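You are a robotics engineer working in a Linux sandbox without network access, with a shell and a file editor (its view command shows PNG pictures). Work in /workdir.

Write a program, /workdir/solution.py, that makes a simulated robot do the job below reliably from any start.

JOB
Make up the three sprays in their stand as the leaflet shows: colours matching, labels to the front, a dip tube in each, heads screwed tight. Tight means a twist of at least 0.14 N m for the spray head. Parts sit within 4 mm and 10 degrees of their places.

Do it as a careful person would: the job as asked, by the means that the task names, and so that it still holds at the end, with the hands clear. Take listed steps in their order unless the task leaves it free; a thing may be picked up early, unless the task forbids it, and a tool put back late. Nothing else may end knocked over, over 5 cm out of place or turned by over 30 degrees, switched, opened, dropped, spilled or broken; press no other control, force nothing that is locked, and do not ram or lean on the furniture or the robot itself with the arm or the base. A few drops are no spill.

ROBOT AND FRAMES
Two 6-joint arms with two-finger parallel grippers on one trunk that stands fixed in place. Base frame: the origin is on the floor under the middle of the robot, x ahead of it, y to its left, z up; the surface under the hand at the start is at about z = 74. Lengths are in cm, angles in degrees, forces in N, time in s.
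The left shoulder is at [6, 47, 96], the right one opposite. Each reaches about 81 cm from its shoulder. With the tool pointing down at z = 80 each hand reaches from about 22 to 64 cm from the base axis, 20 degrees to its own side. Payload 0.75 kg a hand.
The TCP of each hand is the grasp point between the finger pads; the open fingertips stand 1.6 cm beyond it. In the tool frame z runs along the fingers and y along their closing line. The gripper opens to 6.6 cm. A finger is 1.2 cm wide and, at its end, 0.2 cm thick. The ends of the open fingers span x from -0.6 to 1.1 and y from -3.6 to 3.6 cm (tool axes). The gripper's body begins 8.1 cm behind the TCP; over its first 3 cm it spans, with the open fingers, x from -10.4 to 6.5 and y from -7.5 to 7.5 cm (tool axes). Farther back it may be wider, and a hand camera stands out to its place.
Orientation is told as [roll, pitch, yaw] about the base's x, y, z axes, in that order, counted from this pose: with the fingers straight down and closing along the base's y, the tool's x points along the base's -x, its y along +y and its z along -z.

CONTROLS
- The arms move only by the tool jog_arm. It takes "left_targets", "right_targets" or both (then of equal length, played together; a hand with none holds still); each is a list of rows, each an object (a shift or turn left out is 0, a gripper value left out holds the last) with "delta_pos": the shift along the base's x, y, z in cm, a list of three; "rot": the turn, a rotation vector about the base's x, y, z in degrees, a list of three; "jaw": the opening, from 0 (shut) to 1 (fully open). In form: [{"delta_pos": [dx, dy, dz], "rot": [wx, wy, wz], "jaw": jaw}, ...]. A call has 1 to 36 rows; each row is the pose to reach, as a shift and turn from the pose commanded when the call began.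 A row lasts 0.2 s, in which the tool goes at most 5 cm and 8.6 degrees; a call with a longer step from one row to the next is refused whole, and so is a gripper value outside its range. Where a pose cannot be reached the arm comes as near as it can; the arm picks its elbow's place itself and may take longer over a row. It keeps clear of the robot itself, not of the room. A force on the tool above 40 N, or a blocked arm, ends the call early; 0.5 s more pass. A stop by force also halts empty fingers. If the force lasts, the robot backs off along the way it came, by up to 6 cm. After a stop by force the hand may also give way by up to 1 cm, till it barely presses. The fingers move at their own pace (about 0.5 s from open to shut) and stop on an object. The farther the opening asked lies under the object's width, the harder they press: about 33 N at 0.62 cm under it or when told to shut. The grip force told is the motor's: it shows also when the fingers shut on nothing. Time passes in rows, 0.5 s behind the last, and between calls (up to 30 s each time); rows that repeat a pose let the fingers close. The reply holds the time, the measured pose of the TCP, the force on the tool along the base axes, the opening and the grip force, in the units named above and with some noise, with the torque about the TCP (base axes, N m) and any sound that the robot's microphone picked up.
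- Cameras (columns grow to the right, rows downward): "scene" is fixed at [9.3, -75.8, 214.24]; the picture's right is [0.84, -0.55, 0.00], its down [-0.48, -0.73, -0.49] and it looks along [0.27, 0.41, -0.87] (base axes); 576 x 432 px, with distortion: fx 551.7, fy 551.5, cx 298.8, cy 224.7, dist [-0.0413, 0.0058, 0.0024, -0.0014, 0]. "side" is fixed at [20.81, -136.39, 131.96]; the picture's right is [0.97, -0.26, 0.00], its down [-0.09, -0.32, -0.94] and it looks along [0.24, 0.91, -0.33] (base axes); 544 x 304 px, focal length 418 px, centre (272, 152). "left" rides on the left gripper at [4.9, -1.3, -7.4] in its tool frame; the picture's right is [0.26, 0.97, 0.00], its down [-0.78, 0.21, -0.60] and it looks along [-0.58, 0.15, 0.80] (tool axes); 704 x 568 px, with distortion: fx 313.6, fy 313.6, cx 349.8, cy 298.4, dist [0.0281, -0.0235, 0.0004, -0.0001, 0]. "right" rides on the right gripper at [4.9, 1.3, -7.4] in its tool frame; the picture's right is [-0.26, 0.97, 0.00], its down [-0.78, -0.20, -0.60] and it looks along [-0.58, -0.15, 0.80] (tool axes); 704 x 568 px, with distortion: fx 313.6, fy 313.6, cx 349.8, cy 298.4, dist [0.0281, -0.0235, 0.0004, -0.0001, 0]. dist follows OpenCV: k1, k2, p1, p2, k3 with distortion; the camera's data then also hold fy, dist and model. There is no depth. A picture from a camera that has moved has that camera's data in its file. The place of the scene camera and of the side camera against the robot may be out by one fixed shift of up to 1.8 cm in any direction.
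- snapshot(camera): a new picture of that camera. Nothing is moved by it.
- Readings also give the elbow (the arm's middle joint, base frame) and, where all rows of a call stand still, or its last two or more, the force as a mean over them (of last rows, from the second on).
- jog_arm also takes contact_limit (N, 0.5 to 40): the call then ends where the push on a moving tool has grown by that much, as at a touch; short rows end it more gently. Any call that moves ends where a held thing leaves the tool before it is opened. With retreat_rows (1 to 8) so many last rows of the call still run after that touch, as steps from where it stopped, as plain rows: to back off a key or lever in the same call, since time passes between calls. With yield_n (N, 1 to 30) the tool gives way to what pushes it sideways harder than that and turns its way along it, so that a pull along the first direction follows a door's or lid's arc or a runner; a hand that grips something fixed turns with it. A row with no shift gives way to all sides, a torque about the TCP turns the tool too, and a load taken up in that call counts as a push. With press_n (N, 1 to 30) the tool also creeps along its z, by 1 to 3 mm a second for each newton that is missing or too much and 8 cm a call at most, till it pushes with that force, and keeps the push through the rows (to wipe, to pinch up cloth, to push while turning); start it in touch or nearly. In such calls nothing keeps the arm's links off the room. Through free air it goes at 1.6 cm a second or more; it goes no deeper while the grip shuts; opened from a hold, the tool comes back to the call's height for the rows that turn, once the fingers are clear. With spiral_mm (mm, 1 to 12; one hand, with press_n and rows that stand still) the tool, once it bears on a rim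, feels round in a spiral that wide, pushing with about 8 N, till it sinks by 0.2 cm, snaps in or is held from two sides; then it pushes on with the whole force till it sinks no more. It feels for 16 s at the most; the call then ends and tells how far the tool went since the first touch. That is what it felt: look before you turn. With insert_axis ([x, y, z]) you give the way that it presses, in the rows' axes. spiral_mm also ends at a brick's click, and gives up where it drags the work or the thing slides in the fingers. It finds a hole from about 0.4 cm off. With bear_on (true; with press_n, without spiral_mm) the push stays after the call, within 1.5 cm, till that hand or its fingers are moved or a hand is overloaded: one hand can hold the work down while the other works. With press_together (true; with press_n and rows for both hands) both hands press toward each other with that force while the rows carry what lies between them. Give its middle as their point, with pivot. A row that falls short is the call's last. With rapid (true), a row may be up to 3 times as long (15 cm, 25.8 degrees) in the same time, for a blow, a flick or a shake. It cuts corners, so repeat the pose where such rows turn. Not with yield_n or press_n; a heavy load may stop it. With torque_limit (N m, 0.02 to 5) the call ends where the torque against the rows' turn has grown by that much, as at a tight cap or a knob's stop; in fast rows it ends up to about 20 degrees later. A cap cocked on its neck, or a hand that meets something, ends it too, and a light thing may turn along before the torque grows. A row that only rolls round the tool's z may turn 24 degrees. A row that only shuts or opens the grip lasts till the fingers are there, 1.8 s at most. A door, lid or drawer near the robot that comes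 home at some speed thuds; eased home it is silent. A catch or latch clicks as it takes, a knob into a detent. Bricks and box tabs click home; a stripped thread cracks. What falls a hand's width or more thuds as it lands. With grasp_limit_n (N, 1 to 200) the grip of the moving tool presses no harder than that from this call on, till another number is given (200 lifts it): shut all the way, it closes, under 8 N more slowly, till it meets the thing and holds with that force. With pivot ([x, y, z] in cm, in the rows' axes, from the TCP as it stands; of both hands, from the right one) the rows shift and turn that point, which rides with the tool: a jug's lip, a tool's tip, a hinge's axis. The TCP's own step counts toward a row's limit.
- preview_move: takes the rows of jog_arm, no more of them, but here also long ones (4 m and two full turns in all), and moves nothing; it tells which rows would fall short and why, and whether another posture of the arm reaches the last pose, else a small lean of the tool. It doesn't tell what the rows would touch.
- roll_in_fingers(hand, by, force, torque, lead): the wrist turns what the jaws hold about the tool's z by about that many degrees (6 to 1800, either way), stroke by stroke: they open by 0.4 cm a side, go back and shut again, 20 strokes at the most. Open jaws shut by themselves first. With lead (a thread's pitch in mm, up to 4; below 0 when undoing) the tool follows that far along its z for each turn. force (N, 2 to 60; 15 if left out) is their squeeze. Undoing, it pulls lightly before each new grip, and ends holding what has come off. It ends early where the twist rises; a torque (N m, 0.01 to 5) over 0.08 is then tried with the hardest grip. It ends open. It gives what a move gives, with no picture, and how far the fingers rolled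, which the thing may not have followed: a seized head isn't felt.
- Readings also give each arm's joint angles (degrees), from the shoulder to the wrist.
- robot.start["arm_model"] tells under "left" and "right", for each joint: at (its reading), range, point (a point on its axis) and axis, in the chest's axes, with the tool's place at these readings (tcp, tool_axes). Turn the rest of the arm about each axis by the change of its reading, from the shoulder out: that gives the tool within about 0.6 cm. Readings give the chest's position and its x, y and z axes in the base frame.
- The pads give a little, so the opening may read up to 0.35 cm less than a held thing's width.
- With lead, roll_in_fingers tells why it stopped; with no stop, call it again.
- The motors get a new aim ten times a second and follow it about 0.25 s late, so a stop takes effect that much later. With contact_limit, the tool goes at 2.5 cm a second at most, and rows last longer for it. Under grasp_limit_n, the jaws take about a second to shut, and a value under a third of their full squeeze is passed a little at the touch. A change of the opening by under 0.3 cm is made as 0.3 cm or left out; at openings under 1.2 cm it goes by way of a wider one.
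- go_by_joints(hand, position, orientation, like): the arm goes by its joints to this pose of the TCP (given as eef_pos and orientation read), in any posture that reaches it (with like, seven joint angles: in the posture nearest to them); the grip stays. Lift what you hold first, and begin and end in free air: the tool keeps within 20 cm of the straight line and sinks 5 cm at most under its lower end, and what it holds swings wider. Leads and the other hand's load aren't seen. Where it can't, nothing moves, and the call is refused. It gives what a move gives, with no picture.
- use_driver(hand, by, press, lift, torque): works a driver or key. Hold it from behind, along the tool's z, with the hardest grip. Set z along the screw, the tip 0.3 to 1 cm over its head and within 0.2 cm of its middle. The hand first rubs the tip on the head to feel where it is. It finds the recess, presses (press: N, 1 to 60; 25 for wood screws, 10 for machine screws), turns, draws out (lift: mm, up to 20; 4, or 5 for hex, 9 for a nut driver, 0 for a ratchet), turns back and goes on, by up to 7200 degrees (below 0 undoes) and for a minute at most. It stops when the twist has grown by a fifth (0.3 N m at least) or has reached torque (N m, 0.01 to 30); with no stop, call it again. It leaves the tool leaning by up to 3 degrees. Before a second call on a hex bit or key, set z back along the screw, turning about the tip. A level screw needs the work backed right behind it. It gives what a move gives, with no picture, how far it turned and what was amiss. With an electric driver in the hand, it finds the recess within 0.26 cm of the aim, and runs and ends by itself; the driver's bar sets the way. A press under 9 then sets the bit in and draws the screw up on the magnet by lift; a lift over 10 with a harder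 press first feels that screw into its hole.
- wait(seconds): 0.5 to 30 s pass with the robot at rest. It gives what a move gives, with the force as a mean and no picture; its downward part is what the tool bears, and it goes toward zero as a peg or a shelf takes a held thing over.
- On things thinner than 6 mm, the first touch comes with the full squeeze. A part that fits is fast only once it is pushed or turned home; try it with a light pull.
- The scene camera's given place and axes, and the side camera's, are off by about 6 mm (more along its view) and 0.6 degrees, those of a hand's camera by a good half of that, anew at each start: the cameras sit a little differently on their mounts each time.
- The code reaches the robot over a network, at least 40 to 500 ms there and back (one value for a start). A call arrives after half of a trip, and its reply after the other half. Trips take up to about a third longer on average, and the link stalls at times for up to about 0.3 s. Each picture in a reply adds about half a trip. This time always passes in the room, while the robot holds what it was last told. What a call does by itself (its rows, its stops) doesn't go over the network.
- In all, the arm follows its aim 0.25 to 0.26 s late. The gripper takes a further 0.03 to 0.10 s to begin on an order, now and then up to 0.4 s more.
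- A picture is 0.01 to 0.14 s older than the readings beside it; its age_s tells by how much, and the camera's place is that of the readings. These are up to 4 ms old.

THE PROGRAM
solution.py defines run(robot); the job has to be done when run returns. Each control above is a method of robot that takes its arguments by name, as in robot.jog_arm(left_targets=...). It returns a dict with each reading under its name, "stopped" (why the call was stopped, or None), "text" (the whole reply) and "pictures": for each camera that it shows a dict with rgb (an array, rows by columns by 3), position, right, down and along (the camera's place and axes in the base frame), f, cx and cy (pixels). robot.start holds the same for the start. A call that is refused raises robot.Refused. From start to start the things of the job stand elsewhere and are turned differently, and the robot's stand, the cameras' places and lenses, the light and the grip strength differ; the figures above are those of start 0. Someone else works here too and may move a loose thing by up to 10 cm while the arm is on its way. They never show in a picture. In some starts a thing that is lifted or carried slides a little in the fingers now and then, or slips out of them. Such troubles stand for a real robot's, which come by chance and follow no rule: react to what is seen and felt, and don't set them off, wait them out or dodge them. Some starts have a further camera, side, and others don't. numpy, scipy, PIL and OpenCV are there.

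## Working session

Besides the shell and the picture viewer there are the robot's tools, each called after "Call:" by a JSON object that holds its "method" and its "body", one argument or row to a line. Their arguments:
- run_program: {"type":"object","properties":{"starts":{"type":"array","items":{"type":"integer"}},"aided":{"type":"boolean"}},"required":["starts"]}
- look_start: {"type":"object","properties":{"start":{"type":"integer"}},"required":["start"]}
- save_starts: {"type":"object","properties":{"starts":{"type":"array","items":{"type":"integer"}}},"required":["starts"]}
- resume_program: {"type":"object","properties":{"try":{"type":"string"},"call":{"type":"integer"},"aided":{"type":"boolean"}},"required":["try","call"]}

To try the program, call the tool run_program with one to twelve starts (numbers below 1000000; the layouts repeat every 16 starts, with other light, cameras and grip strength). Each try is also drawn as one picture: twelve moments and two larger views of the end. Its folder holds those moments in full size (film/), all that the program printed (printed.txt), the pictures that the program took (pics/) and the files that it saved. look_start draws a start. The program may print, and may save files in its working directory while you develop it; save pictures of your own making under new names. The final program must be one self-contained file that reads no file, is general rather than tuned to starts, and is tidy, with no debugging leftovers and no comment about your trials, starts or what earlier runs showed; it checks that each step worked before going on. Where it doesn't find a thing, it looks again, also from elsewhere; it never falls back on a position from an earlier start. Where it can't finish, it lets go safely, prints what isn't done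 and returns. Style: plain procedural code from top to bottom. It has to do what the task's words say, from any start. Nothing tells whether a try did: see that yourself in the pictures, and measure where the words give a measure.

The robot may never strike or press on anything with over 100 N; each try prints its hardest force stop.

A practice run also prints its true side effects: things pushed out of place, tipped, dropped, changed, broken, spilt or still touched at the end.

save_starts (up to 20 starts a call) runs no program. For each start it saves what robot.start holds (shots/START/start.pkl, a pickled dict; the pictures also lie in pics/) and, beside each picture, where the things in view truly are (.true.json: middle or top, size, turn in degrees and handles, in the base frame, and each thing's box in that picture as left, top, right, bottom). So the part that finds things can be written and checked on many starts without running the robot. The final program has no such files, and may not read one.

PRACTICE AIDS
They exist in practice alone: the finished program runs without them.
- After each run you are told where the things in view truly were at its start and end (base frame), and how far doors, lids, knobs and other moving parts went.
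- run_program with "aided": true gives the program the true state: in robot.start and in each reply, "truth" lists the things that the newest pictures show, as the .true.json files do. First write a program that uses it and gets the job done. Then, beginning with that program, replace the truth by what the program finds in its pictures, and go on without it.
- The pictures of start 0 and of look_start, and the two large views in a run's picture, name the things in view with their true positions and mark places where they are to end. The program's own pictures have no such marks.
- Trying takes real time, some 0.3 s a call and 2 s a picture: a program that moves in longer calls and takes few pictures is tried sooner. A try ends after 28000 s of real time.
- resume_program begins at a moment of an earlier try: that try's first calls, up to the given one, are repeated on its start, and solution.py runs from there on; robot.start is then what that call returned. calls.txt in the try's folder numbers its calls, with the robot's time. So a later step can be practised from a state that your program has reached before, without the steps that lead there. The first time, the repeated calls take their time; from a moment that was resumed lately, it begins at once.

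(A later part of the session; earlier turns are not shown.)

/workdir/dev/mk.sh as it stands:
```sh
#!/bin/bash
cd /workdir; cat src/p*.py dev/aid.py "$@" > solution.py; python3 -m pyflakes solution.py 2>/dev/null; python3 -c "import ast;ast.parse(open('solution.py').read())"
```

```bash
cd /workdir; cat src/p6_look.py src/p6s_survey.py
```

```text
# ---------------------------------------------------------------- looking

FIT_FLOOR = np.diag([0.2, 0.2, 0.2, 0.03, 0.03, 0.05]) ** 2


def in_socket(name):
    return nodes[name]["kind"] == "tube" and not nodes[name]["parent"] and lean(world(name)[:3, 2]) < 10


def track(view, name, reach=36):
    """Fit a thing or a hand in a view and correct the model by it. Returns the fit, or None if it is out of sight."""
    parts = finger_shape(finger_gap(name)) if name in HANDS else nodes[name]["parts"][:-1 if in_socket(name) else None]
    sense = relative_sensitivity(name, view["camera"])
    prior = sense @ state["cov"] @ sense.T + FIT_FLOOR
    result = fit(view, parts, inv(world(view["camera"])) @ world(name), prior, screens(view, [name]), reach)
    if result:
        result["sound"] = result["share"] > 0.55 and result["surprise"] < 6
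        if result["sound"]:
            correct(sense, prior, result["step"], result["cov"])
            if nodes[name].get("kind") in ("stand", "bottle"):
                vote = front_vote(view, name); nodes[name]["votes"]=nodes[name].get("votes",())+(round(vote,1),)
                nodes[name]["front"] += vote
    return result


def colours_at(view, name, points):
    """The colours at points of a thing, in its own axes; NaN where they are out of sight."""
    points = apply(world(name), points)
    pixels, shown = locate(view, points)
    points = apply(inv(world(view["camera"])), points)
    for piece, pose, polygon in screens(view, [name]):
        shown &= (depth_inside(polygon, pixels) < -3) | (entry_depth(piece, pose, points / points[:, 2:]) > points[:, 2])
    return np.where(shown[:, None], sample(view["image"], pixels), np.nan)


def front_vote(view, name):
    """Above 0 if the view shows that the front of a bottle or of the stand faces -y, below 0 if it faces +y."""
    eye = apply(inv(world(name)), world(view["camera"])[:3, 3]) - (0, 0, 4)
    side, weight = np.sign(eye[1]), ramp(abs(eye[1]) / norm(eye), 0.25, 0.5) * ramp(norm(eye), 90, 40)
    if name == "stand":
        colours = colours_at(view, name, box(np.add.outer((-PITCH, 0, PITCH), (-1.5, 0, 1.5)).ravel(), [2.55 * side], [2.65]))
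        votes = np.max([likeness(colour, colours) for colour in COLOURS], 0) - 0.4
    else:
        # The front label has a dark band where the back one is white, and is white where the back one has its bar code.
        shades = colours_at(view, name, box(np.linspace(-1.2, 1.2, 9), [1.87 * side], (4.3, 4.7, 7.9, 8.3))).min(1).reshape(9, 2, 2).mean(2)
        votes = np.clip(np.log((shades[:, 0] + 10) / (shades[:, 1] + 10)) - 0.15, -0.6, 0.6)
    return -side * weight * np.nansum(votes) / 4


def flip(name):
    """Take a thing to stand the other way round."""
    mix = np.eye(len(state["cov"]))
    mix[nodes[name]["slot"], nodes[name]["slot"]] = adjoint(turn(2, 180))
    state["cov"] = mix @ state["cov"] @ mix.T
    nodes[name].update(pose=nodes[name]["pose"] @ turn(2, 180), front=-nodes[name]["front"])


def photograph(hand):
    take_reading(state["robot"].wait(seconds=0.5))
    view = make_view(hand, state["robot"].snapshot(camera=hand)["pictures"][hand])
    if finger_gap(hand) > 6 and nodes[hand].get("sightings", 0) < 3:
        result = track(view, hand)
        nodes[hand]["sightings"] = nodes[hand].get("sightings", 0) + bool(result and result["sound"])
    return view


def look(hand):
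    """Take a picture with a hand's camera and correct the model by all that it shows. Returns the fits."""
    view = photograph(hand)
    return {name: track(view, name) for kind in KINDS for name in things(kind)}


def seen(fits, name):
    return bool(fits[name] and fits[name]["sound"])


def missed(fits, name):
    return bool(fits[name] and not fits[name]["sound"] and fits[name]["missed"] > 15)


def viewpoints(hand, point, bearings, slopes, ignore):
    """Tool poses from which the hand's camera has a clear sight of a point, and the cost of each."""
    bearing, slope, roll = np.repeat(box(bearings, slopes, range(0, 360, 30)), 3, 0).T
    distance = np.resize((21, 28, 36), len(roll))
    cameras = shift(*point) @ turn(2, bearing) @ turn(1, 90 + slope) @ turn(2, roll)
    cameras[:, :3, 3] -= cameras[:, :3, 2] * distance[:, None]
    tools = cameras @ turn(0, -15) @ inv(nodes[hand + " camera"]["pose"])
    postures = posture(hand, tools)
    good = leeway(postures) > 4
    if held(hand) or not good.any():
        return tools, np.full(len(tools), np.inf)
    tools, postures, eyes = tools[good], postures[good], cameras[good, None, :3, 3]
    free = clearance(hand, postures, hand_balls(OPEN))
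    sight = room(point + (eyes - point) * np.linspace(0.15, 1, 12)[:, None], 0, [*ignore, TABLE])
    costs = 3 * ramp(free, 6, 2) + 6 * ramp(sight, 2.5, 0) + distance[good] / 5 + norm((postures - joints(hand)) * JOINT_SWEEP, axis=1) / 50
    return tools, np.where(free > 2, costs, np.inf)


def go_and_see(hands, point, bearings, slopes, ignore):
    """Take the hand that suits best to a viewpoint. Returns that hand, or None if there is no viewpoint."""
    options = []
    for hand in hands:
        tools, costs = viewpoints(hand, point, bearings, slopes, ignore)
        options += [(costs[k], hand, tools[k]) for k in np.argsort(costs)[:3] if np.isfinite(costs[k])]
    for _, hand, tool in sorted(options, key=lambda option: option[0]):
        if route(hand, posture(hand, tool)):
            travel(hand, tool, OPEN)
            return hand
    return None


# ---------------------------------------------------------------- finding things

SURVEY = {"left": ((40, 44, 109, -90), (28, 36, 107, -20), (34, 26, 109, -65), (33, 15, 109, 0)),
          "right": ((34, -55, 104, 90), (27, -42, 106, 10), (30, -28, 108, 35), (34, -15, 109, 20))}
# The ways in which a thing can rest, over the table top, and how far its tilt and height may differ from them.
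RESTS = {"stand": [(EYE, 0.1, 0.03)],
         "bottle": [(shift(z=0.7), 0.7, 0.4), (shift(z=2) @ turn(0, 90), 3, 0.3), (shift(z=3) @ turn(1, 90), 3, 0.3)],
         "head": [(shift(z=2.2), 0.7, 0.15), (shift(z=1.7) @ turn(0, 95), 5, 0.4), (shift(z=1.7) @ turn(0, -95), 5, 0.4)],
         "tube": [(shift(z=0.8), 1, 0.1), (shift(z=0.4) @ turn(0, 86), 3, 0.4)]}


def add_thing(name, kind, colour=None):
    parts = shape_of(kind, colour)
    paint = colour or ("grey" if kind == "stand" else "white")
    add_node(name, None, EYE, np.ones(6), kind=kind, colour=colour, paint=paint, parts=parts, balls=shape_balls(parts),
             skin=shape_skin(parts, paint), found=False)


def filled(view, polygons, margin):
    mask = np.zeros(view["image"].shape[:2], np.uint8)
    for polygon in polygons:
        cv2.fillConvexPoly(mask, np.int32(np.clip(polygon, -20000, 20000)), 1)
    return cv2.dilate(mask, np.ones((2 * margin + 1,) * 2, np.uint8)) > 0


def evidence(view, paint):
    """For each pixel, from 1 where it shows a thing of this paint that is not yet known, to -1 where it shows the table."""
    like, bare, others = likeness(paint, view["image"]), likeness("table or wood", view["image"]), screens(view)
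    if paint == "white":
        like = np.clip(like - 2 * ramp(cv2.blur(like, (61, 61)), 0.15, 0.4), 0, 1)
    if paint == "grey":
        top = cv2.findNonZero(cv2.erode(np.uint8(bare > 0.5), np.ones((9, 9), np.uint8)))
        like = like * filled(view, [] if top is None else [cv2.convexHull(top)], 4)
    out = like - (1 - like) * (0.25 + 0.75 * bare)
    out[filled(view, [polygon for _, _, polygon in others], 4) & (out < 0)] = 0
    out[filled(view, [polygon for piece, _, polygon in others if paint in (piece["paint"], "white", "grey")], 4)] = 0
    return np.pad(cv2.GaussianBlur(out, (0, 0), 1.5)[1:-1, 1:-1], 1)


def coverage(view, votes, skin, poses):
    """The sum of the votes under a shape, for each of its poses."""
    poses = (inv(world(view["camera"])) @ poses).astype(np.float32)
    points = poses[:, :3, :3] @ np.float32(skin[0].T) + poses[:, :3, 3:]
    depth = np.maximum(points[:, 2], 3)
    areas = np.maximum(-(poses[:, :3, :3] @ np.float32(skin[1].T) * points).sum(1), 0) / depth ** 3
    columns, rows = (np.clip(points[:, k] / depth * view["lens"][k, k] + view["lens"][k, 2] + 0.5, 0, votes.shape[1 - k] - 1).astype(int)
                     for k in (0, 1))
    return (votes[rows, columns] * areas).sum(1) * view["lens"][0, 0] ** 2


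def search(view, votes, skin, rest):
    """The place and turn on the table at which a resting shape collects the most votes, or None."""
    chance, camera, count = state["chance"], world(view["camera"]), 1500
    rows, columns = np.nonzero(votes > 0.5)
    if len(rows) < 25:
        return None
    rest = shift(*-apply(rest, skin[0].mean(0))[:2], TABLE) @ rest
    pixels = chance.choice(np.c_[columns, rows, np.ones(len(rows))], count)
    rays = pixels @ inv(view["lens"]).T @ camera[:3, :3].T
    yaws, anchors = chance.uniform(0, 360, count), apply(rest, chance.choice(skin[0], count))
    hits = camera[:3, 3] + rays * (anchors[:, 2:] - camera[2, 3]) / np.minimum(rays[:, 2:], -0.01)
    guesses = np.c_[(hits - (turn(2, yaws)[:, :3, :3] @ anchors[:, :, None])[:, :, 0])[:, :2], yaws]
    for spread in (1.2, 0.7, 0.4, 0.2, 0):
        guesses = guesses[(abs(guesses[:, :2] - (41, -10)) < (22, 66)).all(1)]
        if not len(guesses):
            return None
        poses = turn(2, guesses[:, 2]) @ rest
        poses[:, :2, 3] += guesses[:, :2]
        scores = coverage(view, votes, skin, poses)
        guesses = np.repeat(guesses[np.argsort(-scores)[:15]], 20, 0)
        guesses += chance.normal(size=guesses.shape) * spread * (1, 1, 15) * (np.arange(len(guesses)) % 20 > 0)[:, None]
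    return poses[scores.argmax()] if scores.max() > 20 else None


def remember():
    return {name: dict(node) for name, node in nodes.items()}, state["cov"].copy(), state["reading"]


def recall(memory):
    nodes.update({name: dict(node) for name, node in memory[0].items()})
    state.update(cov=memory[1].copy(), reading=memory[2])


def support(name, views, reach=36):
    """Track a thing through views. Returns by how many its outline points found outnumber those missed."""
    balance = 0
    for view in views:
        take_reading(view["reading"])
        result = track(view, name, reach)
        if result:
            balance += result["good"] * (result["surprise"] < 6) - result["missed"]
    return balance


def put_down(name, pose, tilt, turned, across, height):
    """Take a thing to lie loose at a pose, with these doubts about its middle."""
    reset_node(name, None, pose, np.zeros(6))
    spread = adjoint(inv(pose) @ shift(*apply(pose, nodes[name]["skin"][0].mean(0)))) * (tilt, tilt, turned, across, across, height)
    state["cov"][nodes[name]["slot"], nodes[name]["slot"]] = spread @ spread.T


def seats(name):
    """The places that a thing is made for and that are free, as the parent and the pose in it."""
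    kind, colour = nodes[name]["kind"], nodes[name]["colour"]
    if kind == "bottle" and "stand" in things():
        return [("stand", shift((COLOURS.index(colour) - 1) * PITCH, 0, POCKET_FLOOR))]
    standing = [bottle for bottle in things("bottle") if nodes[bottle]["parent"] == "stand"]
    if kind == "tube":
        return [(bottle, shift(z=BOTTLE_HEIGHT - TUBE_FLANGE)) for bottle in standing if family(bottle) == [bottle]]
    return [(bottle, shift(z=HEAD_LOOSE)) for bottle in standing if kind == "head" and nodes[bottle]["colour"] == colour]


def find(name, views):
    """Search views for a thing, and keep the guess that all of them bear out best."""
    nodes[name].update(found=False, front=0)
    before, guesses, best = remember(), [], (25, None)
    for view in views:
        take_reading(view["reading"])
        votes, memory = evidence(view, nodes[name]["paint"]), remember()
        for rest, tilt, height in RESTS[nodes[name]["kind"]]:
            pose = search(view, votes, nodes[name]["skin"], rest)
            if pose is not None:
                put_down(name, pose, tilt, 15, 3, height)
                nodes[name]["found"] = True
                guesses.append((support(name, [view], 9), view, remember()))
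                recall(memory)
    guesses = sorted((guess for guess in guesses if guess[0] > 0), key=lambda guess: -guess[0])[:5]
    for parent, pose in seats(name):
        for yaw in range(0, 360, 30) if nodes[name]["kind"] == "head" else [0]:
            reset_node(name, parent, pose @ turn(2, yaw), (1, 1, 10, 0.15, 0.15, 0.3 if nodes[name]["kind"] == "head" else 0.05))
            nodes[name]["found"] = True
            guesses.append((0, {"hand": "right"}, remember()))
    for balance, first, memory in guesses:
        recall(memory)
        balance += support(name, sorted((view for view in views if view is not first), key=lambda view: view["hand"] != first["hand"]))
        balance *= 1.5 if nodes[name]["parent"] else 1
        if balance > best[0]:
            best = balance, remember()
    recall(best[1] or before)


def chart(views):
    """Map where the table is bare, and how high boards and the leaflet stand on it."""
    bare, low, white = np.zeros((3, len(CELLS)), bool)
    for view in views:
        take_reading(view["reading"])
        pixels, shown = locate(view, CELLS)
        image, hidden = cv2.blur(view["image"], (3, 3)), filled(view, [polygon for _, _, polygon in screens(view)], 2)
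        shown[shown] = ~hidden[tuple(np.int32(pixels[shown, ::-1].T))]
        for cells, paint in ((bare, "table"), (low, "table or wood"), (white, "white")):
            cells[shown] |= likeness(paint, sample(image, pixels[shown])) > 0.8
    bare, low, white = (cells.reshape(CHART_SIZE) for cells in (bare, low, white))
    bare, low = ndimage.binary_opening(bare, np.ones((2, 2))), ndimage.binary_opening(low, np.ones((3, 3)))
    within = (CELLS[:, 0] > 45).reshape(CHART_SIZE) & (low.sum(0) > 8)
    leaflet = ndimage.binary_opening(ndimage.binary_closing(white & within, np.ones((5, 5))) & ~low, np.ones((4, 4)))
    heights = ndimage.maximum_filter(np.minimum(2.2 * np.cumsum(leaflet, 0), 28), 3)
    for board in patches(ndimage.binary_opening(low & ~bare, np.ones((2, 2)))):
        heights = np.maximum(heights, 0.8 * board)
    free = next(patches(bare), bare) & (heights == 0)
    state.update(heights=heights, free=ndimage.distance_transform_edt(np.pad(free, 1))[1:-1, 1:-1] - 0.5)


def patches(cells):
    """The large connected patches of cells, the largest first, each filled out to its convex hull."""
    labels = ndimage.label(cells)[0]
    sizes = np.bincount(labels.ravel())[1:]
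    for label in np.argsort(-sizes)[:(sizes > 25).sum()] + 1:
        hull = cv2.convexHull(cv2.findNonZero(np.uint8(labels == label)))
        yield cv2.fillConvexPoly(np.zeros(CHART_SIZE, np.uint8), hull, 1) > 0


def take_stock(views):
    """Find all things anew, but for those that are seen to be still in a hand or in their seats."""
    reading = state["reading"]
    for name in things():
        nodes[name]["found"] = bool(nodes[name]["parent"])
    for name in [name for kind in KINDS for name in nodes if nodes[name].get("kind") == kind]:
        if name in things() and nodes[name]["parent"] not in HANDS and support(name, views) < -20:
            nodes[name]["found"] = False
        if not nodes[name]["found"]:
            find(name, views)
            if nodes[name]["front"] < 0:
                flip(name)
    chart(views)
    take_reading(reading)


def survey():
    """Look over the table with both hands; from somewhat other places each time."""
    views = []
    for hand in HANDS:
        park(OTHER[hand])
        for place in SURVEY[hand]:
            *place, yaw = place + state["chance"].uniform(-1, 1, 4) * (3, 5, 1, 20) * ramp(state["surveys"], 0, 3)
            pose = shift(*place) @ turn(2, yaw) @ DOWN
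            q = posture(hand, pose)
            if leeway(q) > 0 and clearance(hand, q, np.vstack([hand_balls(OPEN)] + carried(hand))) > 1.5 and route(hand, q):
                travel(hand, pose)
                views.append(photograph(hand))
    state["surveys"] += 1
    take_stock(views)
```

```bash
cd /workdir; cat src/p7_handle.py
```

```text
# ---------------------------------------------------------------- picking and placing

# Height of the grip on the thing, how far beyond the TCP it lies, the thing's width there, the squeeze.
GRIP = {"stand": (3.1, 0.6, 4.9, 200), "bottle": (13.25, 0.7, 2.58, 25), "tube": (13.95, 1.25, 1.18, 18), "head": (5.0, 0.6, 2.3, 200)}
# How high a thing has to rise to come clear of its seat, and of where it stands at first.
SEAT_DEPTH = {"bottle": POCKET_TOP - POCKET_FLOOR, "tube": TUBE_FLANGE, "head": BOTTLE_HEIGHT + 0.2 - HEAD_LOOSE}
FIRST_RISE = {"stand": 0.0, "bottle": 4.5, "tube": 7.0, "head": 4.5}
TILTS = np.array([0, 8, -8, 15, -15, 22, -22, 30, -30, 45, -45, 60, -60, 75, -75, 90, -90])
SIDES = turn(2, np.arange(0, 360, 15))
APPROACH = shift(z=-4.0)


def grips(kind):
    """The tool poses at which a thing can be held, in its own axes, by side and tilt; tilted above 0, the camera is on top."""
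    height, depth = GRIP[kind][:2]
    return SIDES[:, None] @ shift(z=height) @ turn(1, TILTS) @ DOWN @ shift(0 if kind == "head" else -0.25, 0, -depth)


def rise(name, parent):
    kind = nodes[name]["kind"]
    return SEAT_DEPTH[kind] + 1.6 if parent else FIRST_RISE[kind]


def effort(hand, tools, lift, ignore):
    """What it costs to reach each tool pose, to draw back from it and to lift from it; inf where that can't be done."""
    postures = posture(hand, np.array([tools, tools @ APPROACH, shift(z=lift) @ tools]))
    spare = leeway(postures).min(0)
    costs = np.where(spare > 1, 3 * ramp(spare, 14, 0) ** 2, np.inf)
    good = np.isfinite(costs)
    if good.any():
        free = clearance(hand, postures[:2, good].reshape(-1, 6), hand_balls(OPEN), ignore, alone=True).reshape(2, -1).min(0)
        costs[good] += np.where(free > -0.2, 3 * ramp(free, 1.5, -0.2) ** 2, np.inf)
    return costs


def grip_costs(name, parent, pose):
    """The cost of each grip, by hand, side and tilt, on a thing at a pose in a parent."""
    tools, ignore = world(parent) @ pose @ grips(nodes[name]["kind"]), family(name) + lineage(parent)[:1]
    return np.array([effort(hand, tools, rise(name, parent), ignore) for hand in HANDS]) + (TILTS / 30) ** 2


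def usable(name, costs):
    """Costs with the sides ruled out from which a flat thing can't be gripped."""
    return costs + np.where((nodes[name]["kind"] == "head") & (np.arange(len(SIDES)) % (len(SIDES) // 2) > 0), np.inf, 0)[:, None]


def is_holding(hand, name):
    width = GRIP[nodes[name]["kind"]][2]
    return width - 0.55 < finger_gap(hand) < width + 0.45


def aim(hand, target, within, names, cameras):
    """Look and move until the tool is at target(), which the pictures keep correcting. The named things have to be in them."""
    for _ in range(6):
        if held(hand):
            add_doubt(held(hand), (0.3, 0.3, 0.3, 0.04, 0.04, 0.04))
        fits = [look(camera) for camera in cameras]
        for name in names:
            if not any(seen(fit, name) for fit in fits):
                raise Trouble("the %s is not where it was" % name)
        error = difference(world(hand), target())
        if norm(error[3:]) < within and norm(error[:3]) < 1:
            break
        settle(hand, target(), within * 0.7)
    return fits


def grasp(hand, name, grip):
    park(OTHER[hand])
    travel(hand, world(name) @ grip @ APPROACH, OPEN)
    if not nodes[name]["parent"] and not in_socket(name):
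        add_doubt(name, (0.05, 0.05, 0.5, 0.1, 0.1, 0.01))
    aim(hand, lambda: world(name) @ grip @ APPROACH, 0.4, [name], [hand])
    settle(hand, world(name) @ grip)
    if missed(aim(hand, lambda: world(name) @ grip, 0.2, [], [hand])[0], name) and name != "stand":
        slide(hand, world(hand) @ APPROACH)
        aim(hand, lambda: world(name) @ grip @ APPROACH, 0.4, [name], [hand])
        settle(hand, world(name) @ grip)
    set_fingers(hand, 0, GRIP[nodes[name]["kind"]][3])
    if not is_holding(hand, name):
        raise Trouble("the fingers did not close on the " + name)


def loosen(name, angle, distance):
    """Allow for a held thing to have turned and slid between the fingers."""
    hand = nodes[name]["parent"]
    spread = adjoint(inv(world(name)) @ world(hand)) * (angle / 3, angle, angle / 2, distance, distance / 2, distance)
    state["cov"][nodes[name]["slot"], nodes[name]["slot"]] += spread @ spread.T


def pick(hand, name, grip):
    grasp(hand, name, grip)
    lift = rise(name, nodes[name]["parent"])
    reparent(name, hand)
    loosen(name, 3, 0.2)
    if slide(hand, shift(z=lift) @ world(hand), 1.5) or not is_holding(hand, name):
        raise Trouble("the %s did not come up with the hand" % name)
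    look(hand)


def release(hand, name, parent):
    relax(hand)
    set_fingers(hand, OPEN)
    reparent(name, parent)
    add_doubt(name, (1, 1, 2, 0.15, 0.15, 0.15))
    if slide(hand, world(hand) @ APPROACH):
        raise Trouble("the %s hand met something" % hand)


def misplacement(name, parent, pose):
    return difference(world(parent) @ pose, world(name))


def lower(hand, name, parent, pose):
    """Bring a held thing over its place, aim by the cameras and set it down there, still holding it."""
    kind, depth = nodes[name]["kind"], SEAT_DEPTH[nodes[name]["kind"]] if parent else 0

    def over(height):
        return lambda: shift(z=height) @ world(parent) @ pose @ inv(nodes[name]["pose"])

    park(OTHER[hand])
    travel(hand, over(depth + 1.6)())
    loosen(name, 3, 0.3)
    fits, cameras, names = look(hand), [hand], [name] + lineage(parent)[:1]
    if parent and missed(fits, "stand") and not seen(fits, parent):
        raise Trouble("the stand is not where it was")
    mouth = apply(world(parent) @ pose, (0, 0, depth + 1))
    if kind == "head" or nodes[name].get("tries") or not all(seen(fits, other) for other in names):
        if go_and_see([OTHER[hand]], mouth, range(0, 360, 15), (10, 20, 30), family(name) + family(parent)):
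            cameras.append(OTHER[hand])
    nodes[name]["tries"] = nodes[name].get("tries", 0) + 1
    aim(hand, over(depth + 1.6), 0.3, names, cameras)
    try:
        if parent:
            settle(hand, over(depth + 0.6)(), 0.1)
            aim(hand, over(depth + 0.6), 0.2 if kind == "tube" else 0.1, [], cameras)
        for height in (depth - 1.3, 0.3):
            if 0 < height and (slide(hand, over(height)(), 1, touch=True) or misplacement(name, parent, pose)[5] > height + 0.7):
                raise Trouble("the %s did not go into its seat" % name)
        slide(hand, over(-0.3)(), 1, touch=True)
        loosen(name, 1, 0.15)
        for camera in cameras:
            look(camera)
        error = misplacement(name, parent, pose)
        note("lowered", name, error)
        if error[5] > 0.45 or not is_holding(hand, name):
            raise Trouble("the %s did not go into its seat" % name)
    except Trouble:
        if is_holding(hand, name):
            slide(hand, shift(z=depth + 1.6 - misplacement(name, parent, pose)[5]) @ world(hand), 1.5)
        raise
    nodes[name]["tries"] = 0


def place(hand, name, parent, pose):
    lower(hand, name, parent, pose)
    if nodes[name]["kind"] == "head" and parent:
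        nodes[name].update(turned=0.0, tight=False)
        if lean(-world(hand)[:3, 2]) < 4:
            return twist(hand, name)
    release(hand, name, parent)
    constrain(name, parent, pose, (0.7, 0.7, 30, 0.3 if parent else 5, 0.3 if parent else 5, 0.05))
    fits = look(hand)
    note("placed", name, misplacement(name, parent, pose))
    if missed(fits, name):
        raise Trouble("the %s did not stay in its place" % name)


def free_spots(name):
    """Poses at which a thing can stand on the bare table with room round it."""
    spots = box(range(24, 56, 4), range(-46, 44, 4), [TABLE])
    spots = spots[state["free"][cells_at(spots)] > 4.5]
    columns = spots[:, None] + box([0], [0], (2, 7, 12))
    spots = spots[room(columns, 0, family(name) + [TABLE]) > 6.5]
    return [shift(*spot) for spot in spots]


def first_costs(name):
    """The cost of each grip on a thing where it is now; of a held thing, only the grip that it is in."""
    node = nodes[name]
    if node["parent"] not in HANDS:
        costs = usable(name, grip_costs(name, node["parent"], node["pose"]))
        return costs + np.where([held(hand) for hand in HANDS], np.inf, 0)[:, None, None]
    likeness_of_grips = np.trace((node["pose"] @ grips(node["kind"]))[..., :3, :3], axis1=-2, axis2=-1)
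    costs = np.full((2, *likeness_of_grips.shape), np.inf)
    costs[HANDS.index(node["parent"])].flat[likeness_of_grips.argmax()] = 0
    return costs


def last_costs(name, parent, pose):
    """The cost of each grip for setting a thing into its seat, where the hand's camera should see past it."""
    costs = usable(name, grip_costs(name, parent, pose)) + (TILTS / 20) ** 2 + np.where((TILTS < -15) | (TILTS > 22), 4, 0)
    return costs + (nodes[name]["kind"] == "head") * 3 * (TILTS != 0)


def by_turn(first, second):
    """The sums of grip costs at two places, for each turn by SIDES that the thing is given at the second."""
    return np.array([first + np.roll(second, -k, 1) for k in range(len(SIDES))])


def plan_carry(name, parent, pose, avoid=None):
    """The best next leg of a thing's way to its seat: (cost, hand, grip, parent, pose). With avoid, to a spot clear of those places."""
    kind, lying = nodes[name]["kind"], lean(world(name)[:3, 2]) > 45
    first, last = first_costs(name), last_costs(name, parent, pose)
    direct = by_turn(first, last)[:None if kind == "tube" else 1]
    options = [] if avoid is not None else [(direct, parent, pose)]
    if avoid is not None or direct.min() > 7:
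        if kind == "tube":
            last = last.min(1, keepdims=True)
        stops = [seat for seat in seats(name) if seat[0] != parent] if kind == "tube" else [(None, spot) for spot in free_spots(name)]
        for stop, at_stop in stops:
            spot, middle = (world(stop) @ at_stop)[:3, 3], (last_costs if stop else grip_costs)(name, stop, at_stop)
            onward = by_turn(last, middle).min((1, 2, 3))
            if avoid is not None and abs(avoid - flat(spot)).min() < 6:
                onward += np.inf
            elif avoid is not None:
                onward = np.minimum(onward, 3) + 3 * ramp(abs(avoid - flat(spot)).min(), 10, 6)
            if lying:
                onward = np.minimum(onward, 7)
            way = abs(flat(spot - world(name)[:3, 3])) + abs(flat(spot - (world(parent) @ pose)[:3, 3]))
            options.append((by_turn(first, middle) + onward[:, None, None, None] + 4 + way / 30, stop, at_stop))
    costs, stop, at_stop = min(options, key=lambda option: option[0].min(), default=(np.full((1, 1, 1, 1), np.inf), None, EYE))
    turned, hand, side, tilt = np.unravel_index(costs.argmin(), costs.shape)
    return costs.min(), HANDS[hand], grips(kind)[side, tilt], stop, at_stop @ SIDES[turned]


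def carry(name, plan):
    cost, hand, grip, parent, pose = plan
    note("carry", name, hand, "to", parent, pose[:2, 3], "cost %.1f tilt %.0f" % (cost, lean(-grip[:3, 2])))
    if not np.isfinite(cost):
        raise Trouble("no hand can bring the %s to its place" % name)
    if held(hand) != name:
        pick(hand, name, grip)
    place(hand, name, parent, pose)


# ---------------------------------------------------------------- screwing

LAST_TURN = 45.0


def roll(hand, postures):
    """The wrist's angle, counted the way that screws a head down."""
    return postures[..., 5] * MIRROR[hand][5]


def stroke(hand, name, angle, pace):
    """Turn a held head clockwise about its own axis, pressing lightly. Returns why the robot stopped early, or None."""
    axis, start = shift(*world(name)[:3, 3]), roll(hand, joints(hand))
    poses = [shift(z=-0.3 - part * (HEAD_LOOSE - HEAD_TIGHT) / THREAD) @ axis @ turn(2, -part) @ inv(axis) @ world(hand)
             for part in np.linspace(0, angle, 2 + int(angle / 10))]
    stop = follow(hand, np.array(poses), pace, touch=True, torque_limit=0.35)
    nodes[name]["turned"] += roll(hand, joints(hand)) - start
    note("stroke", name, "%.0f" % nodes[name]["turned"], "z %.2f" % world(name)[2, 3], state["reading"][hand + "_wrist_torque"][2], stop and stop[:70])
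    return stop


def twist(hand, name):
    """Screw a held head down as far as the wrist goes or the head is tight, and let go of it."""
    node, bottle, stop = nodes[name], nodes[name]["colour"] + " bottle", None
    try:
        spare, left = JOINT_HIGH[5] - 8 - roll(hand, joints(hand)), THREAD - node["turned"]
        if left > LAST_TURN + 5:
            stop = stroke(hand, name, max(min(spare, left - LAST_TURN), 1), 2.0)
        if not stop and spare > left + 25:
            stop = stroke(hand, name, min(JOINT_HIGH[5] - 8 - roll(hand, joints(hand)), 2 * LAST_TURN), 0.25)
    finally:
        release(hand, name, bottle)
    height = HEAD_LOOSE - (HEAD_LOOSE - HEAD_TIGHT) * min(node["turned"] / THREAD, 1)
    add_doubt(bottle, (0.3, 0.3, 3, 0.05, 0.05, 0.01))
    constrain(name, bottle, shift(z=height) @ turn(2, heading(node["pose"][:3, 0])), (1, 1, 30, 0.05, 0.05, 0.3))
    node["tight"] = bool(stop) and node["turned"] > THREAD - LAST_TURN
    if node["turned"] > 2 * THREAD:
        raise Trouble("the %s does not get tight" % name)


def tighten(name):
    """Take a new hold on a head, from above and with the wrist turned far back, and screw it on."""
    upright = grips("head")[::len(SIDES) // 2, 0]
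    options = [(roll(hand, posture(hand, world(name) @ grip)), hand, side) for hand in HANDS for side, grip in enumerate(upright)
               if not held(hand) and leeway(posture(hand, world(name) @ grip @ APPROACH)) > 0]
    if not options:
        raise Trouble("no hand reaches the %s from above" % name)
    _, hand, side = min(options, key=lambda option: option[0] + 200 * (norm((world(option[1]) - world(name))[:3, 3]) > 15))
    grasp(hand, name, upright[side])
    reparent(name, hand)
    twist(hand, name)
```

```bash
cd /workdir; cat src/p8_job.py; cat dev/off.py dev/mock.py dev/res.py dev/d7.py
```

```text
# ---------------------------------------------------------------- drawing the stand closer
# The heads are screwed on from straight above by the right hand, and the tubes come from the left one,
# so every pocket has to be within the right hand's reach and one of them within the left hand's too.

# Places on the table are complex numbers here: the stand is its middle and the direction from blue to pink.

POCKETS = np.array([-PITCH, 0, PITCH])
FOOTPRINT = np.r_[np.linspace(-15.8, 15.8, 10) - 4j, np.linspace(-15.8, 15.8, 10) + 4j, -15.8, 15.8]
WAYS = np.exp(1j * np.radians(np.arange(0, 360, 15)))
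LENGTHS = np.arange(0, 25, 2.0)


def stand_place():
    return flat(world("stand")[:3, 3]), flat(world("stand")[:3, 0])


def stand_poses(middles, alongs):
    poses = turn(2, np.angle(alongs, deg=True))
    poses[..., :3, 3] = np.stack([middles.real, middles.imag, np.full(middles.shape, TABLE)], -1)
    return poses


def overreach(middles, alongs):
    """By how much a stand lies beyond easy reach."""
    left, right = (abs(np.multiply.outer(POCKETS, alongs) + middles - flat(SHOULDER[hand])) for hand in HANDS)
    return np.max([right.max(0) - 53.5, 28 - right.min(0), left.min(0) - 56], 0).clip(0)


def pulls(middles, alongs, free):
    """Where stands go when pulled by a pocket, by stand, pocket, way and length, and whether they stay on the bare table.

    Pulled at an end, a stand trails behind the hand like a cart; pulled in the middle, it keeps its direction."""
    pockets = POCKETS[:, None, None]
    along, trail = alongs[:, None, None] + 0 * pockets[..., 0] * WAYS, []
    for _ in LENGTHS:
        trail.append(along)
        for _ in range(2):
            along = along + np.sign(pockets[..., 0]) * WAYS / 21
            along = along / abs(along)
    trail = np.stack(trail, -1)
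    hitches = middles[:, None, None, None] + pockets * trail[..., :1] + WAYS[:, None] * LENGTHS
    points = (hitches - pockets * trail)[..., None] + trail[..., None] * FOOTPRINT - flat(CELLS[0])
    spare = ndimage.map_coordinates(free, [points.real, points.imag], order=1)
    good = (spare >= np.minimum(spare[..., :1, :] - 0.4 + 0.1 * LENGTHS[:, None], 1.5)).all(-1)
    good &= (np.sign(pockets) * WAYS[:, None] / trail).real > -0.3
    return hitches - pockets * trail, trail, hitches, np.logical_and.accumulate(good, -1)


def pull_grips(pocket):
    return shift(POCKETS[pocket]) @ grips("stand")[::len(SIDES) // 2, :11].reshape(-1, 4, 4)


def pull_efforts(poses, good):
    """The cost of the pulls of one stand, by pocket, way, length, hand and grip."""
    costs = np.full((*good.shape, 2, 22), np.inf)
    for pocket, side in itertools.product(range(3), range(2)):
        options, hand = pull_grips(pocket), HANDS[side]
        fit_to_begin = np.isfinite(effort(hand, poses[pocket, 0, 0] @ options, 0, ["stand"]))
        chosen = good[pocket, :, :, None] & fit_to_begin
        tools = (poses[pocket, :, :, None] @ options)[chosen]
        costs[pocket, :, :, side][chosen] = effort(hand, tools, 0, ["stand"]) + 3 * ramp(np.nan_to_num(posture(hand, tools)[:, 2]), 70, 30)
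    return np.maximum.accumulate(costs, 2) + np.tile(TILTS[:11] / 30, 2) ** 2


def plan_pull():
    """The first of up to three pulls that bring the stand within reach, and the overreach that is left after all."""
    balls = np.vstack([apply(world(name), nodes[name]["balls"][:, :3]) for name in things() if "stand" not in lineage(name)] + [[0, 0, 99]])
    from_things = cdist(CELLS[:, :2], balls[::3, :2]).min(1).reshape(CHART_SIZE)
    free = np.minimum(state["free"], from_things - 1)
    middles, alongs = (np.array([number]) for number in stand_place())
    spent, firsts, best = np.zeros(1), None, (4 * overreach(middles, alongs)[0], None, middles[0], alongs[0])
    for _ in range(3):
        middles, alongs, hitches, good = pulls(middles, alongs, free)
        if firsts is None:
            poses = stand_poses(middles[0], alongs[0])
            efforts = pull_efforts(poses, good[0])
            costs, firsts = efforts.min((-1, -2))[None], np.arange(good.size)
        else:
            far = np.min([np.maximum.accumulate(abs(hitches - flat(SHOULDER[hand])), -1) for hand in HANDS], 0)
            near = np.minimum.accumulate(from_things[cells_at(np.stack([hitches.real, hitches.imag], -1))], -1)
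            costs = np.where(good & (far < 64), 1 + 5 * ramp(far, 52, 64) + 4 * ramp(near, 12, 5), np.inf)
            firsts = np.repeat(firsts, good[0].size)
        costs = costs + spent[:, None, None, None] + 3 + LENGTHS * np.array([0.12, 0.25, 0.12])[:, None, None]
        kept = (np.isfinite(costs) & (LENGTHS > 2)).ravel()
        if not kept.any():
            break
        middles, alongs, spent, firsts = (values.ravel()[kept] for values in (middles, alongs, costs, firsts))
        beyond = overreach(middles, alongs)
        k = (spent + 4 * beyond).argmin()
        if spent[k] + 4 * beyond[k] < best[0]:
            best = spent[k] + 4 * beyond[k], firsts[k], middles[k], alongs[k]
        order = np.argsort(spent + 0.5 * beyond)
        rounded = np.rint([middles.real / 2.5, middles.imag / 2.5, np.angle(alongs, deg=True) / 10])[:, order]
        order = order[np.sort(np.unique(rounded, axis=1, return_index=True)[1])[:200]]
        middles, alongs, spent, firsts = middles[order], alongs[order], spent[order], firsts[order]
    plan = {"cost": best[0], "left": overreach(*best[2:]), "end": best[2:], "path": None}
    if best[1] is not None:
        pocket, way, length = np.unravel_index(best[1], poses.shape[:3])
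        side, grip = divmod(efforts[pocket, way, length].argmin(), 22)
        plan.update(hand=HANDS[side], grip=pull_grips(pocket)[grip], pocket=pocket, path=poses[pocket, way, :length + 1])
    return plan


def pull(hand, grip, pocket, path):
    """Draw the stand along a path by one of its pockets; the soft arm trails, so it aims ahead by what it falls short."""
    grasp(hand, "stand", grip)
    hitch, in_hand = np.array([POCKETS[pocket], 0, 0, 1]), inv(world(hand)) @ world("stand")
    tools, lead = path @ inv(path[0]) @ world(hand), np.zeros(3)
    for poses in [tools[1:]] + [tools[-1:]] * 3:
        stop = follow(hand, shift(*lead) @ poses, 0.7, touch=True)
        short = (tools[-1] - world(hand))[:3, 3] * (1, 1, 0)
        note("pulled", short, state["reading"][hand + "_ft_force"], finger_gap(hand), stop)
        lead += short
        if stop or norm(short) < 0.8 or norm(lead) > 6 or not is_holding(hand, "stand"):
            break
    reached = world(hand) @ in_hand @ hitch
    pose = path[norm(path @ hitch - reached, axis=1).argmin()]
    relax(hand)
    set_fingers(hand, OPEN)
    reset_node("stand", None, shift(*(reached - pose @ hitch)[:2]) @ pose, np.zeros(6))
    spread = adjoint(shift(POCKETS[pocket])) * (0.1, 0.1, 4, 0.6, 0.4, 0.03)
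    state["cov"][nodes["stand"]["slot"], nodes["stand"]["slot"]] = spread @ spread.T
    slide(hand, world(hand) @ APPROACH)
    go_and_see([hand], apply(world("stand"), (0, 0, 2)), range(0, 360, 30), (50, 65), ["stand"])
    if not seen(look(hand), "stand"):
        raise Trouble("the stand is not where it was pulled to")


def draw_stand_closer():
    """Make one pull, or clear a bottle out of the stand's way. Returns whether anything could be done."""
    plan, middle = plan_pull(), stand_place()[0]
    loose = [name for name in things("bottle") if not nodes[name]["parent"]]
    loose.sort(key=lambda name: abs(flat(apply(world(name), (0, 0, 7))) - middle))
    for names in [[name] for name in loose] + [loose] if plan["left"] > 1 else []:
        memory = remember()
        for name in names:
            nodes[name]["found"] = False
        without = plan_pull()
        recall(memory)
        if without["cost"] < plan["cost"] - 5 and without["path"] is not None:
            poses = np.array([*without["path"], stand_poses(*without["end"])])
            swept = flat(poses[:, None, :3, 3]) + flat(poses[:, None, :3, 0]) * FOOTPRINT
            leg = plan_carry(names[0], *seats(names[0])[0], avoid=swept.ravel())
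            if np.isfinite(leg[0]):
                carry(names[0], leg)
                return True
    if plan["path"] is not None:
        note("pull", plan["hand"], plan["pocket"], len(plan["path"]), plan["path"][0][:2, 3], "to", plan["path"][-1][:2, 3],
             "yaw %.0f cost %.1f left %.1f tilt %.0f" % (heading(plan["path"][-1][:3, 0]), plan["cost"], plan["left"], lean(-plan["grip"][:3, 2])))
        pull(plan["hand"], plan["grip"], plan["pocket"], plan["path"])
    return plan["path"] is not None


# ---------------------------------------------------------------- the job

def read_front(name):
    """Look at a face of a bottle or of the stand until it is clear which one is its front."""
    for _ in range(3):
        if abs(nodes[name]["front"]) < 0.5 and nodes[name]["parent"] not in HANDS:
            pose = world(name)
            upright = lean(pose[:3, 2]) < 45
            bearings = heading(pose[:3, 1]) + np.add.outer((0, 180), (-35, -18, 0, 18, 35)).ravel() + state["chance"].uniform(-8, 8)
            hand = go_and_see(HANDS, apply(pose, (0, 0, 6)), bearings, (25, 35, 45) if upright else (55, 70), family(name))
            if hand and missed(look(hand), name):
                raise Trouble("the %s is not where it was" % name)
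    if nodes[name]["front"] < 0:
        flip(name)


def bottle_is_set(name):
    return nodes[name]["parent"] == "stand" and (nodes[name]["pose"][0, 0] * nodes[name]["front"] >= 0 or family(name) != [name])


def tube_in(bottle):
    return next((name for name in things("tube") if nodes[name]["parent"] == bottle), None)


def next_step():
    """Do the next thing that the job needs. Returns False when nothing is left."""
    lost = [name for name in nodes if "kind" in nodes[name] and name not in things()]
    if lost:
        raise Trouble("the %s is not to be seen" % lost[0])
    in_hand = [held(hand) for hand in HANDS if held(hand)]
    read_front("stand")
    if overreach(*stand_place()) > 2 and not in_hand and draw_stand_closer():
        return True
    bottles = sorted(things("bottle"), key=lambda name: -norm(apply(world("stand"), seats(name)[0][1][:3, 3]) - SHOULDER["left"]))
    for name in sorted(bottles, key=lambda name: name not in in_hand):
        if not bottle_is_set(name):
            read_front(name)
            carry(name, plan_carry(name, *seats(name)[0]))
            return True
    for k, bottle in enumerate(bottles):
        if not tube_in(bottle):
            tubes = [name for name in things("tube") if name in in_hand or not in_hand and nodes[name]["parent"] not in bottles[:k]]
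            plans = {name: plan_carry(name, bottle, shift(z=BOTTLE_HEIGHT - TUBE_FLANGE)) for name in tubes}
            carry(*min(plans.items(), key=lambda item: item[1][0]))
            return True
    for bottle in sorted(bottles, key=lambda name: nodes[name]["colour"] + " head" not in in_hand):
        name = nodes[bottle]["colour"] + " head"
        if nodes[name]["parent"] != bottle:
            # The head ends turned on its bottle as it began, and screwing takes the bottle round by its play in the pocket.
            carry(name, plan_carry(name, bottle, shift(z=HEAD_LOOSE) @ turn(2, 4)))
            return True
        if not nodes[name].get("tight"):
            tighten(name)
            return True
    return False


def get_clear():
    """After trouble: let go of nothing that is held, forget what has slipped, and draw the empty hands back."""
    for hand in HANDS:
        take_reading(state["robot"].wait(seconds=0.5))
        if held(hand) and not is_holding(hand, held(hand)):
            nodes[held(hand)].update(found=False, parent=None)
        if not held(hand) and finger_gap(hand) < 6:
            set_fingers(hand, OPEN)
        if not held(hand) and world(hand)[2, 3] < 98 and leeway(posture(hand, world(hand) @ APPROACH)) > 0:
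            slide(hand, world(hand) @ APPROACH)


def work(robot):
    add_thing("stand", "stand")
    for k, colour in enumerate(COLOURS):
        add_thing(colour + " bottle", "bottle", colour)
        add_thing(colour + " head", "head", colour)
        add_thing("dip tube %d" % (k + 1), "tube")
    steps = 0
    for attempt in range(8):
        try:
            if attempt:
                get_clear()
            survey()
            while steps < 70 and next_step():
                steps += 1
            break
        except (Trouble, robot.Refused) as trouble:
            note("TROUBLE", trouble)
    for hand in HANDS:
        park(hand)


"""offline loading of the solution's parts"""
import sys,glob,pickle,os
sys.path.insert(0,'/workdir/dev')
from lm import mont
for f in sorted(glob.glob('/workdir/src/p*.py'))+['/workdir/dev/aid.py']: exec(compile(open(f).read(),f,'exec'),globals())
class Fake:
    n=0
    class Refused(Exception): pass
    def __init__(s,start): s.start=start
def loadrun(d):
    L=pickle.load(open(glob.glob('/workdir/runs/'+d)[0]+'/log.pkl','rb')); return L
def pic(l):
    p=dict(l['pic'])
    if 'jpg' in p: p['rgb']=np.ascontiguousarray(cv2.imdecode(p['jpg'],1)[...,::-1])
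    return p
def beginlog(L):
    st=dict(L[0]['read']); st['pictures']={}
    base=L[0]['read']
    for h in HANDS:
        l=[l for l in L if l['cam']==h][0]; p=dict(l['pic'])
        Q=lambda r: np.array(r[h+'_joint angles'])[[0,1,3,4,5,6]]
        C=forward(h,Q(base))@inv(forward(h,Q(l['read'])))@camera_pose(p)
        p.update(position=C[:3,3],right=C[:3,0],down=C[:3,1],along=C[:3,2]); st['pictures'][h]=p
    begin(Fake(st))
_SH={}
def restore(l):
    """the model as it stood before log entry l"""
    M=l['model']; nodes.clear(); nodes.update({n:dict(d) for n,d in M['nodes'].items()}); state.update(M.get('more',{}))
    state.update(robot=Fake(None),cov=M['cov'].copy(),slack=dict(M['slack']),chance=np.random.default_rng(0),truth=l.get('truth'))
    if 'read' in l: state['reading']=l['read']
    for n,d in nodes.items():
        if 'kind' in d:
            k=d['kind'],d['colour']
            if k not in _SH: p=shape_of(*k); _SH[k]=p,shape_balls(p),shape_skin(p,d['paint'])
            d['parts'],d['balls'],d['skin']=_SH[k]
def drawfits(view,fs,sc=1,gain=1.2,polys=()):
    im=cv2.resize((255*np.clip(view['image']/255.,0,1)**(1/gain)).astype(np.uint8),None,fx=sc,fy=sc,interpolation=cv2.INTER_CUBIC)
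    for p in polys: cv2.polylines(im,[np.int32((p+.5)*sc)],True,(0,255,255))
    for f in fs:
        if f is None: continue
        for p,g in zip(f['marks']['pixel'],f['hits']):
            p=(p+.5)*sc-.5; cv2.circle(im,(int(round(p[0])),int(round(p[1]))),1,(255,255,0) if g else (255,0,0),-1)
    return im
def cropfit(view,f,sc=2,w=400,h=400,fs=None):
    S=f['marks']['pixel']; c=((S.max(0)+S.min(0))/2).astype(int); im=np.pad(drawfits(view,fs or [f],sc),((h,h),(w,w),(0,0)))
    return im[sc*c[1]+h//2:sc*c[1]+h*3//2,sc*c[0]+w//2:sc*c[0]+w*3//2][::-1,::-1]
def addall():
    add_thing('stand','stand')
    for k,c in enumerate(COLOURS): add_thing(c+' bottle','bottle',c); add_thing(c+' head','head',c); add_thing('dip tube %d'%(k+1),'tube')
exec(open('/workdir/dev/off.py').read())
def setq(h,q):
    r=dict(state['reading']); r[h+'_joint angles']=[q[0],q[1],0,*q[2:]]; take_reading(r)
def jog(hand,postures,pace=4.,gap=None,touch=False,**o):
    P_=[joints(hand),*postures]; state['reading']=dict(state['reading']); state['reading']['time_s']+=.8+.2*sum(sweep(a,b) for a,b in zip(P_,P_[1:]))/pace/1.5
    if gap: state['reading'][hand+'_finger_gap']=gap
    if 'torque_limit' in o:
        n=held(hand); r0=roll(hand,joints(hand))
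        for q in postures:
            setq(hand,q)
            if nodes[n]['turned']+roll(hand,q)-r0>=715: return 'torque'
    setq(hand,postures[-1])
def set_fingers(hand,gap,force=200):
    state['reading']=dict(state['reading']); state['reading']['time_s']+=2
    if gap==0:
        n=min(things(),key=lambda n:min(norm(apply(world(n),(x,0,GRIP[nodes[n]['kind']][0]))-apply(world(hand),(0,0,GRIP[nodes[n]['kind']][1]))) for x in ((-PITCH,0,PITCH) if n=='stand' else (0,)))); gap=GRIP[nodes[n]['kind']][2]
    state['reading'][hand+'_finger_gap']=gap
def look(h):
    state['reading']=dict(state['reading']); state['reading']['time_s']+=1.2; state['looks']+=1
    for n in things():
        if 'front' in nodes[n] and sys._getframe(1).f_code.co_name=='read_front': nodes[n]['front']+=1
    return {n:dict(sound=True,missed=0) for n in things()}
def note(*a):
    if a[0] in('carry','pull','TROUBLE'): print('  t%.0f'%state['reading']['time_s'],*a)
if sys.argv[0].endswith('mock.py'):
  for k in map(int,sys.argv[1:]):
    restore(pickle.load(open('/workdir/dev/w_%d.pkl'%k,'rb'))); state['looks']=0; t0=time.time()
    print('== layout',k,'stand',world('stand')[:2,3],'%.0f'%heading(world('stand')[:3,0]),'over %.1f'%overreach(*stand_place()))
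    try:
        for i in range(60):
            if not next_step(): break
    except Trouble as e: print('  TROUBLE',e); print(traceback.format_exc(limit=-4))
    print('  done t%.0f looks %d cpu %.0f over %.1f'%(state['reading']['time_s'],state['looks'],time.time()-t0,overreach(*stand_place())))
"""prints code that restores the model as it stood at a snapshot call of a try"""
import sys,pickle,base64,zlib,glob
d=glob.glob('/workdir/runs/'+sys.argv[1]+'*')[0]; L=pickle.load(open(d+'/log.pkl','rb')); call=int(sys.argv[2])
l=[l for l in L if l.get('call')==call][0]
blob=base64.b64encode(zlib.compress(pickle.dumps(dict(model=l['model'],read=l['read'],truth=l['truth'])))).decode()
print('''
def begin(robot):
    import base64,zlib
    B=pickle.loads(zlib.decompress(base64.b64decode(%r))); M=B['model']
    nodes.update(M['nodes']); state.update(M.get('more',{})); state.update(robot=robot,reading=B['read'],cov=M['cov'],slack=M['slack'],chance=np.random.default_rng(0),truth=B['truth']); robot.n=%d
    for n,d in nodes.items():
        if 'kind' in d: d['parts']=shape_of(d['kind'],d['colour']); d['balls']=shape_balls(d['parts'])
'''%(blob,call))
exec(open('/workdir/dev/off.py').read())
for a in sys.argv[1:]:
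    L=loadrun(a); beginlog(L); V=[]; T=[]
    for l in L[:8]:
        take_reading(l['read']); v=make_view(l['cam'],pic(l)); V.append(v); T+=l['truth'] or []
        if nodes[l['cam']].get('sightings',0)<3: r=track(v,l['cam']); nodes[l['cam']]['sightings']=nodes[l['cam']].get('sightings',0)+1
    addall(); t0=time.time(); take_stock(V); print(a,len(things()),'%.1f'%(time.time()-t0),'overreach %.1f'%overreach(*stand_place()))
    pickle.dump(dict(model=snap_model(),read=state['reading'],truth=T),open('/workdir/dev/w_%d.pkl'%(int(a.split('start')[1])%16),'wb'))
```

View /workdir/start0/pics/000_scene.png

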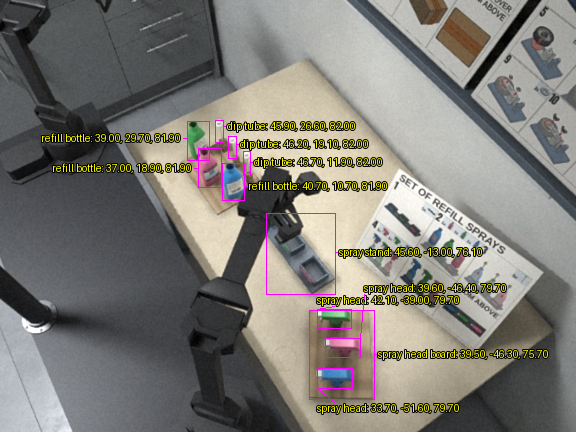

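```bash
cd /workdir; dev/mk.sh; wc solution.py; ls runs; git status 2>/dev/null | head -3
```

```text
 1703 10276 82916 solution.py
002_start9
003_start2
005_start0
006_start0
007_start1
007_start2
007_start4
008_start1
008_start12
008_start15
008_start2
008_start7
009_start12
010_start12
011_start12
012_start12
013_start12
014_start12
015_start32
015_start33
015_start34
015_start35
015_start36
015_start37
015_start38
015_start39
015_start40
015_start41
015_start42
015_start43
```

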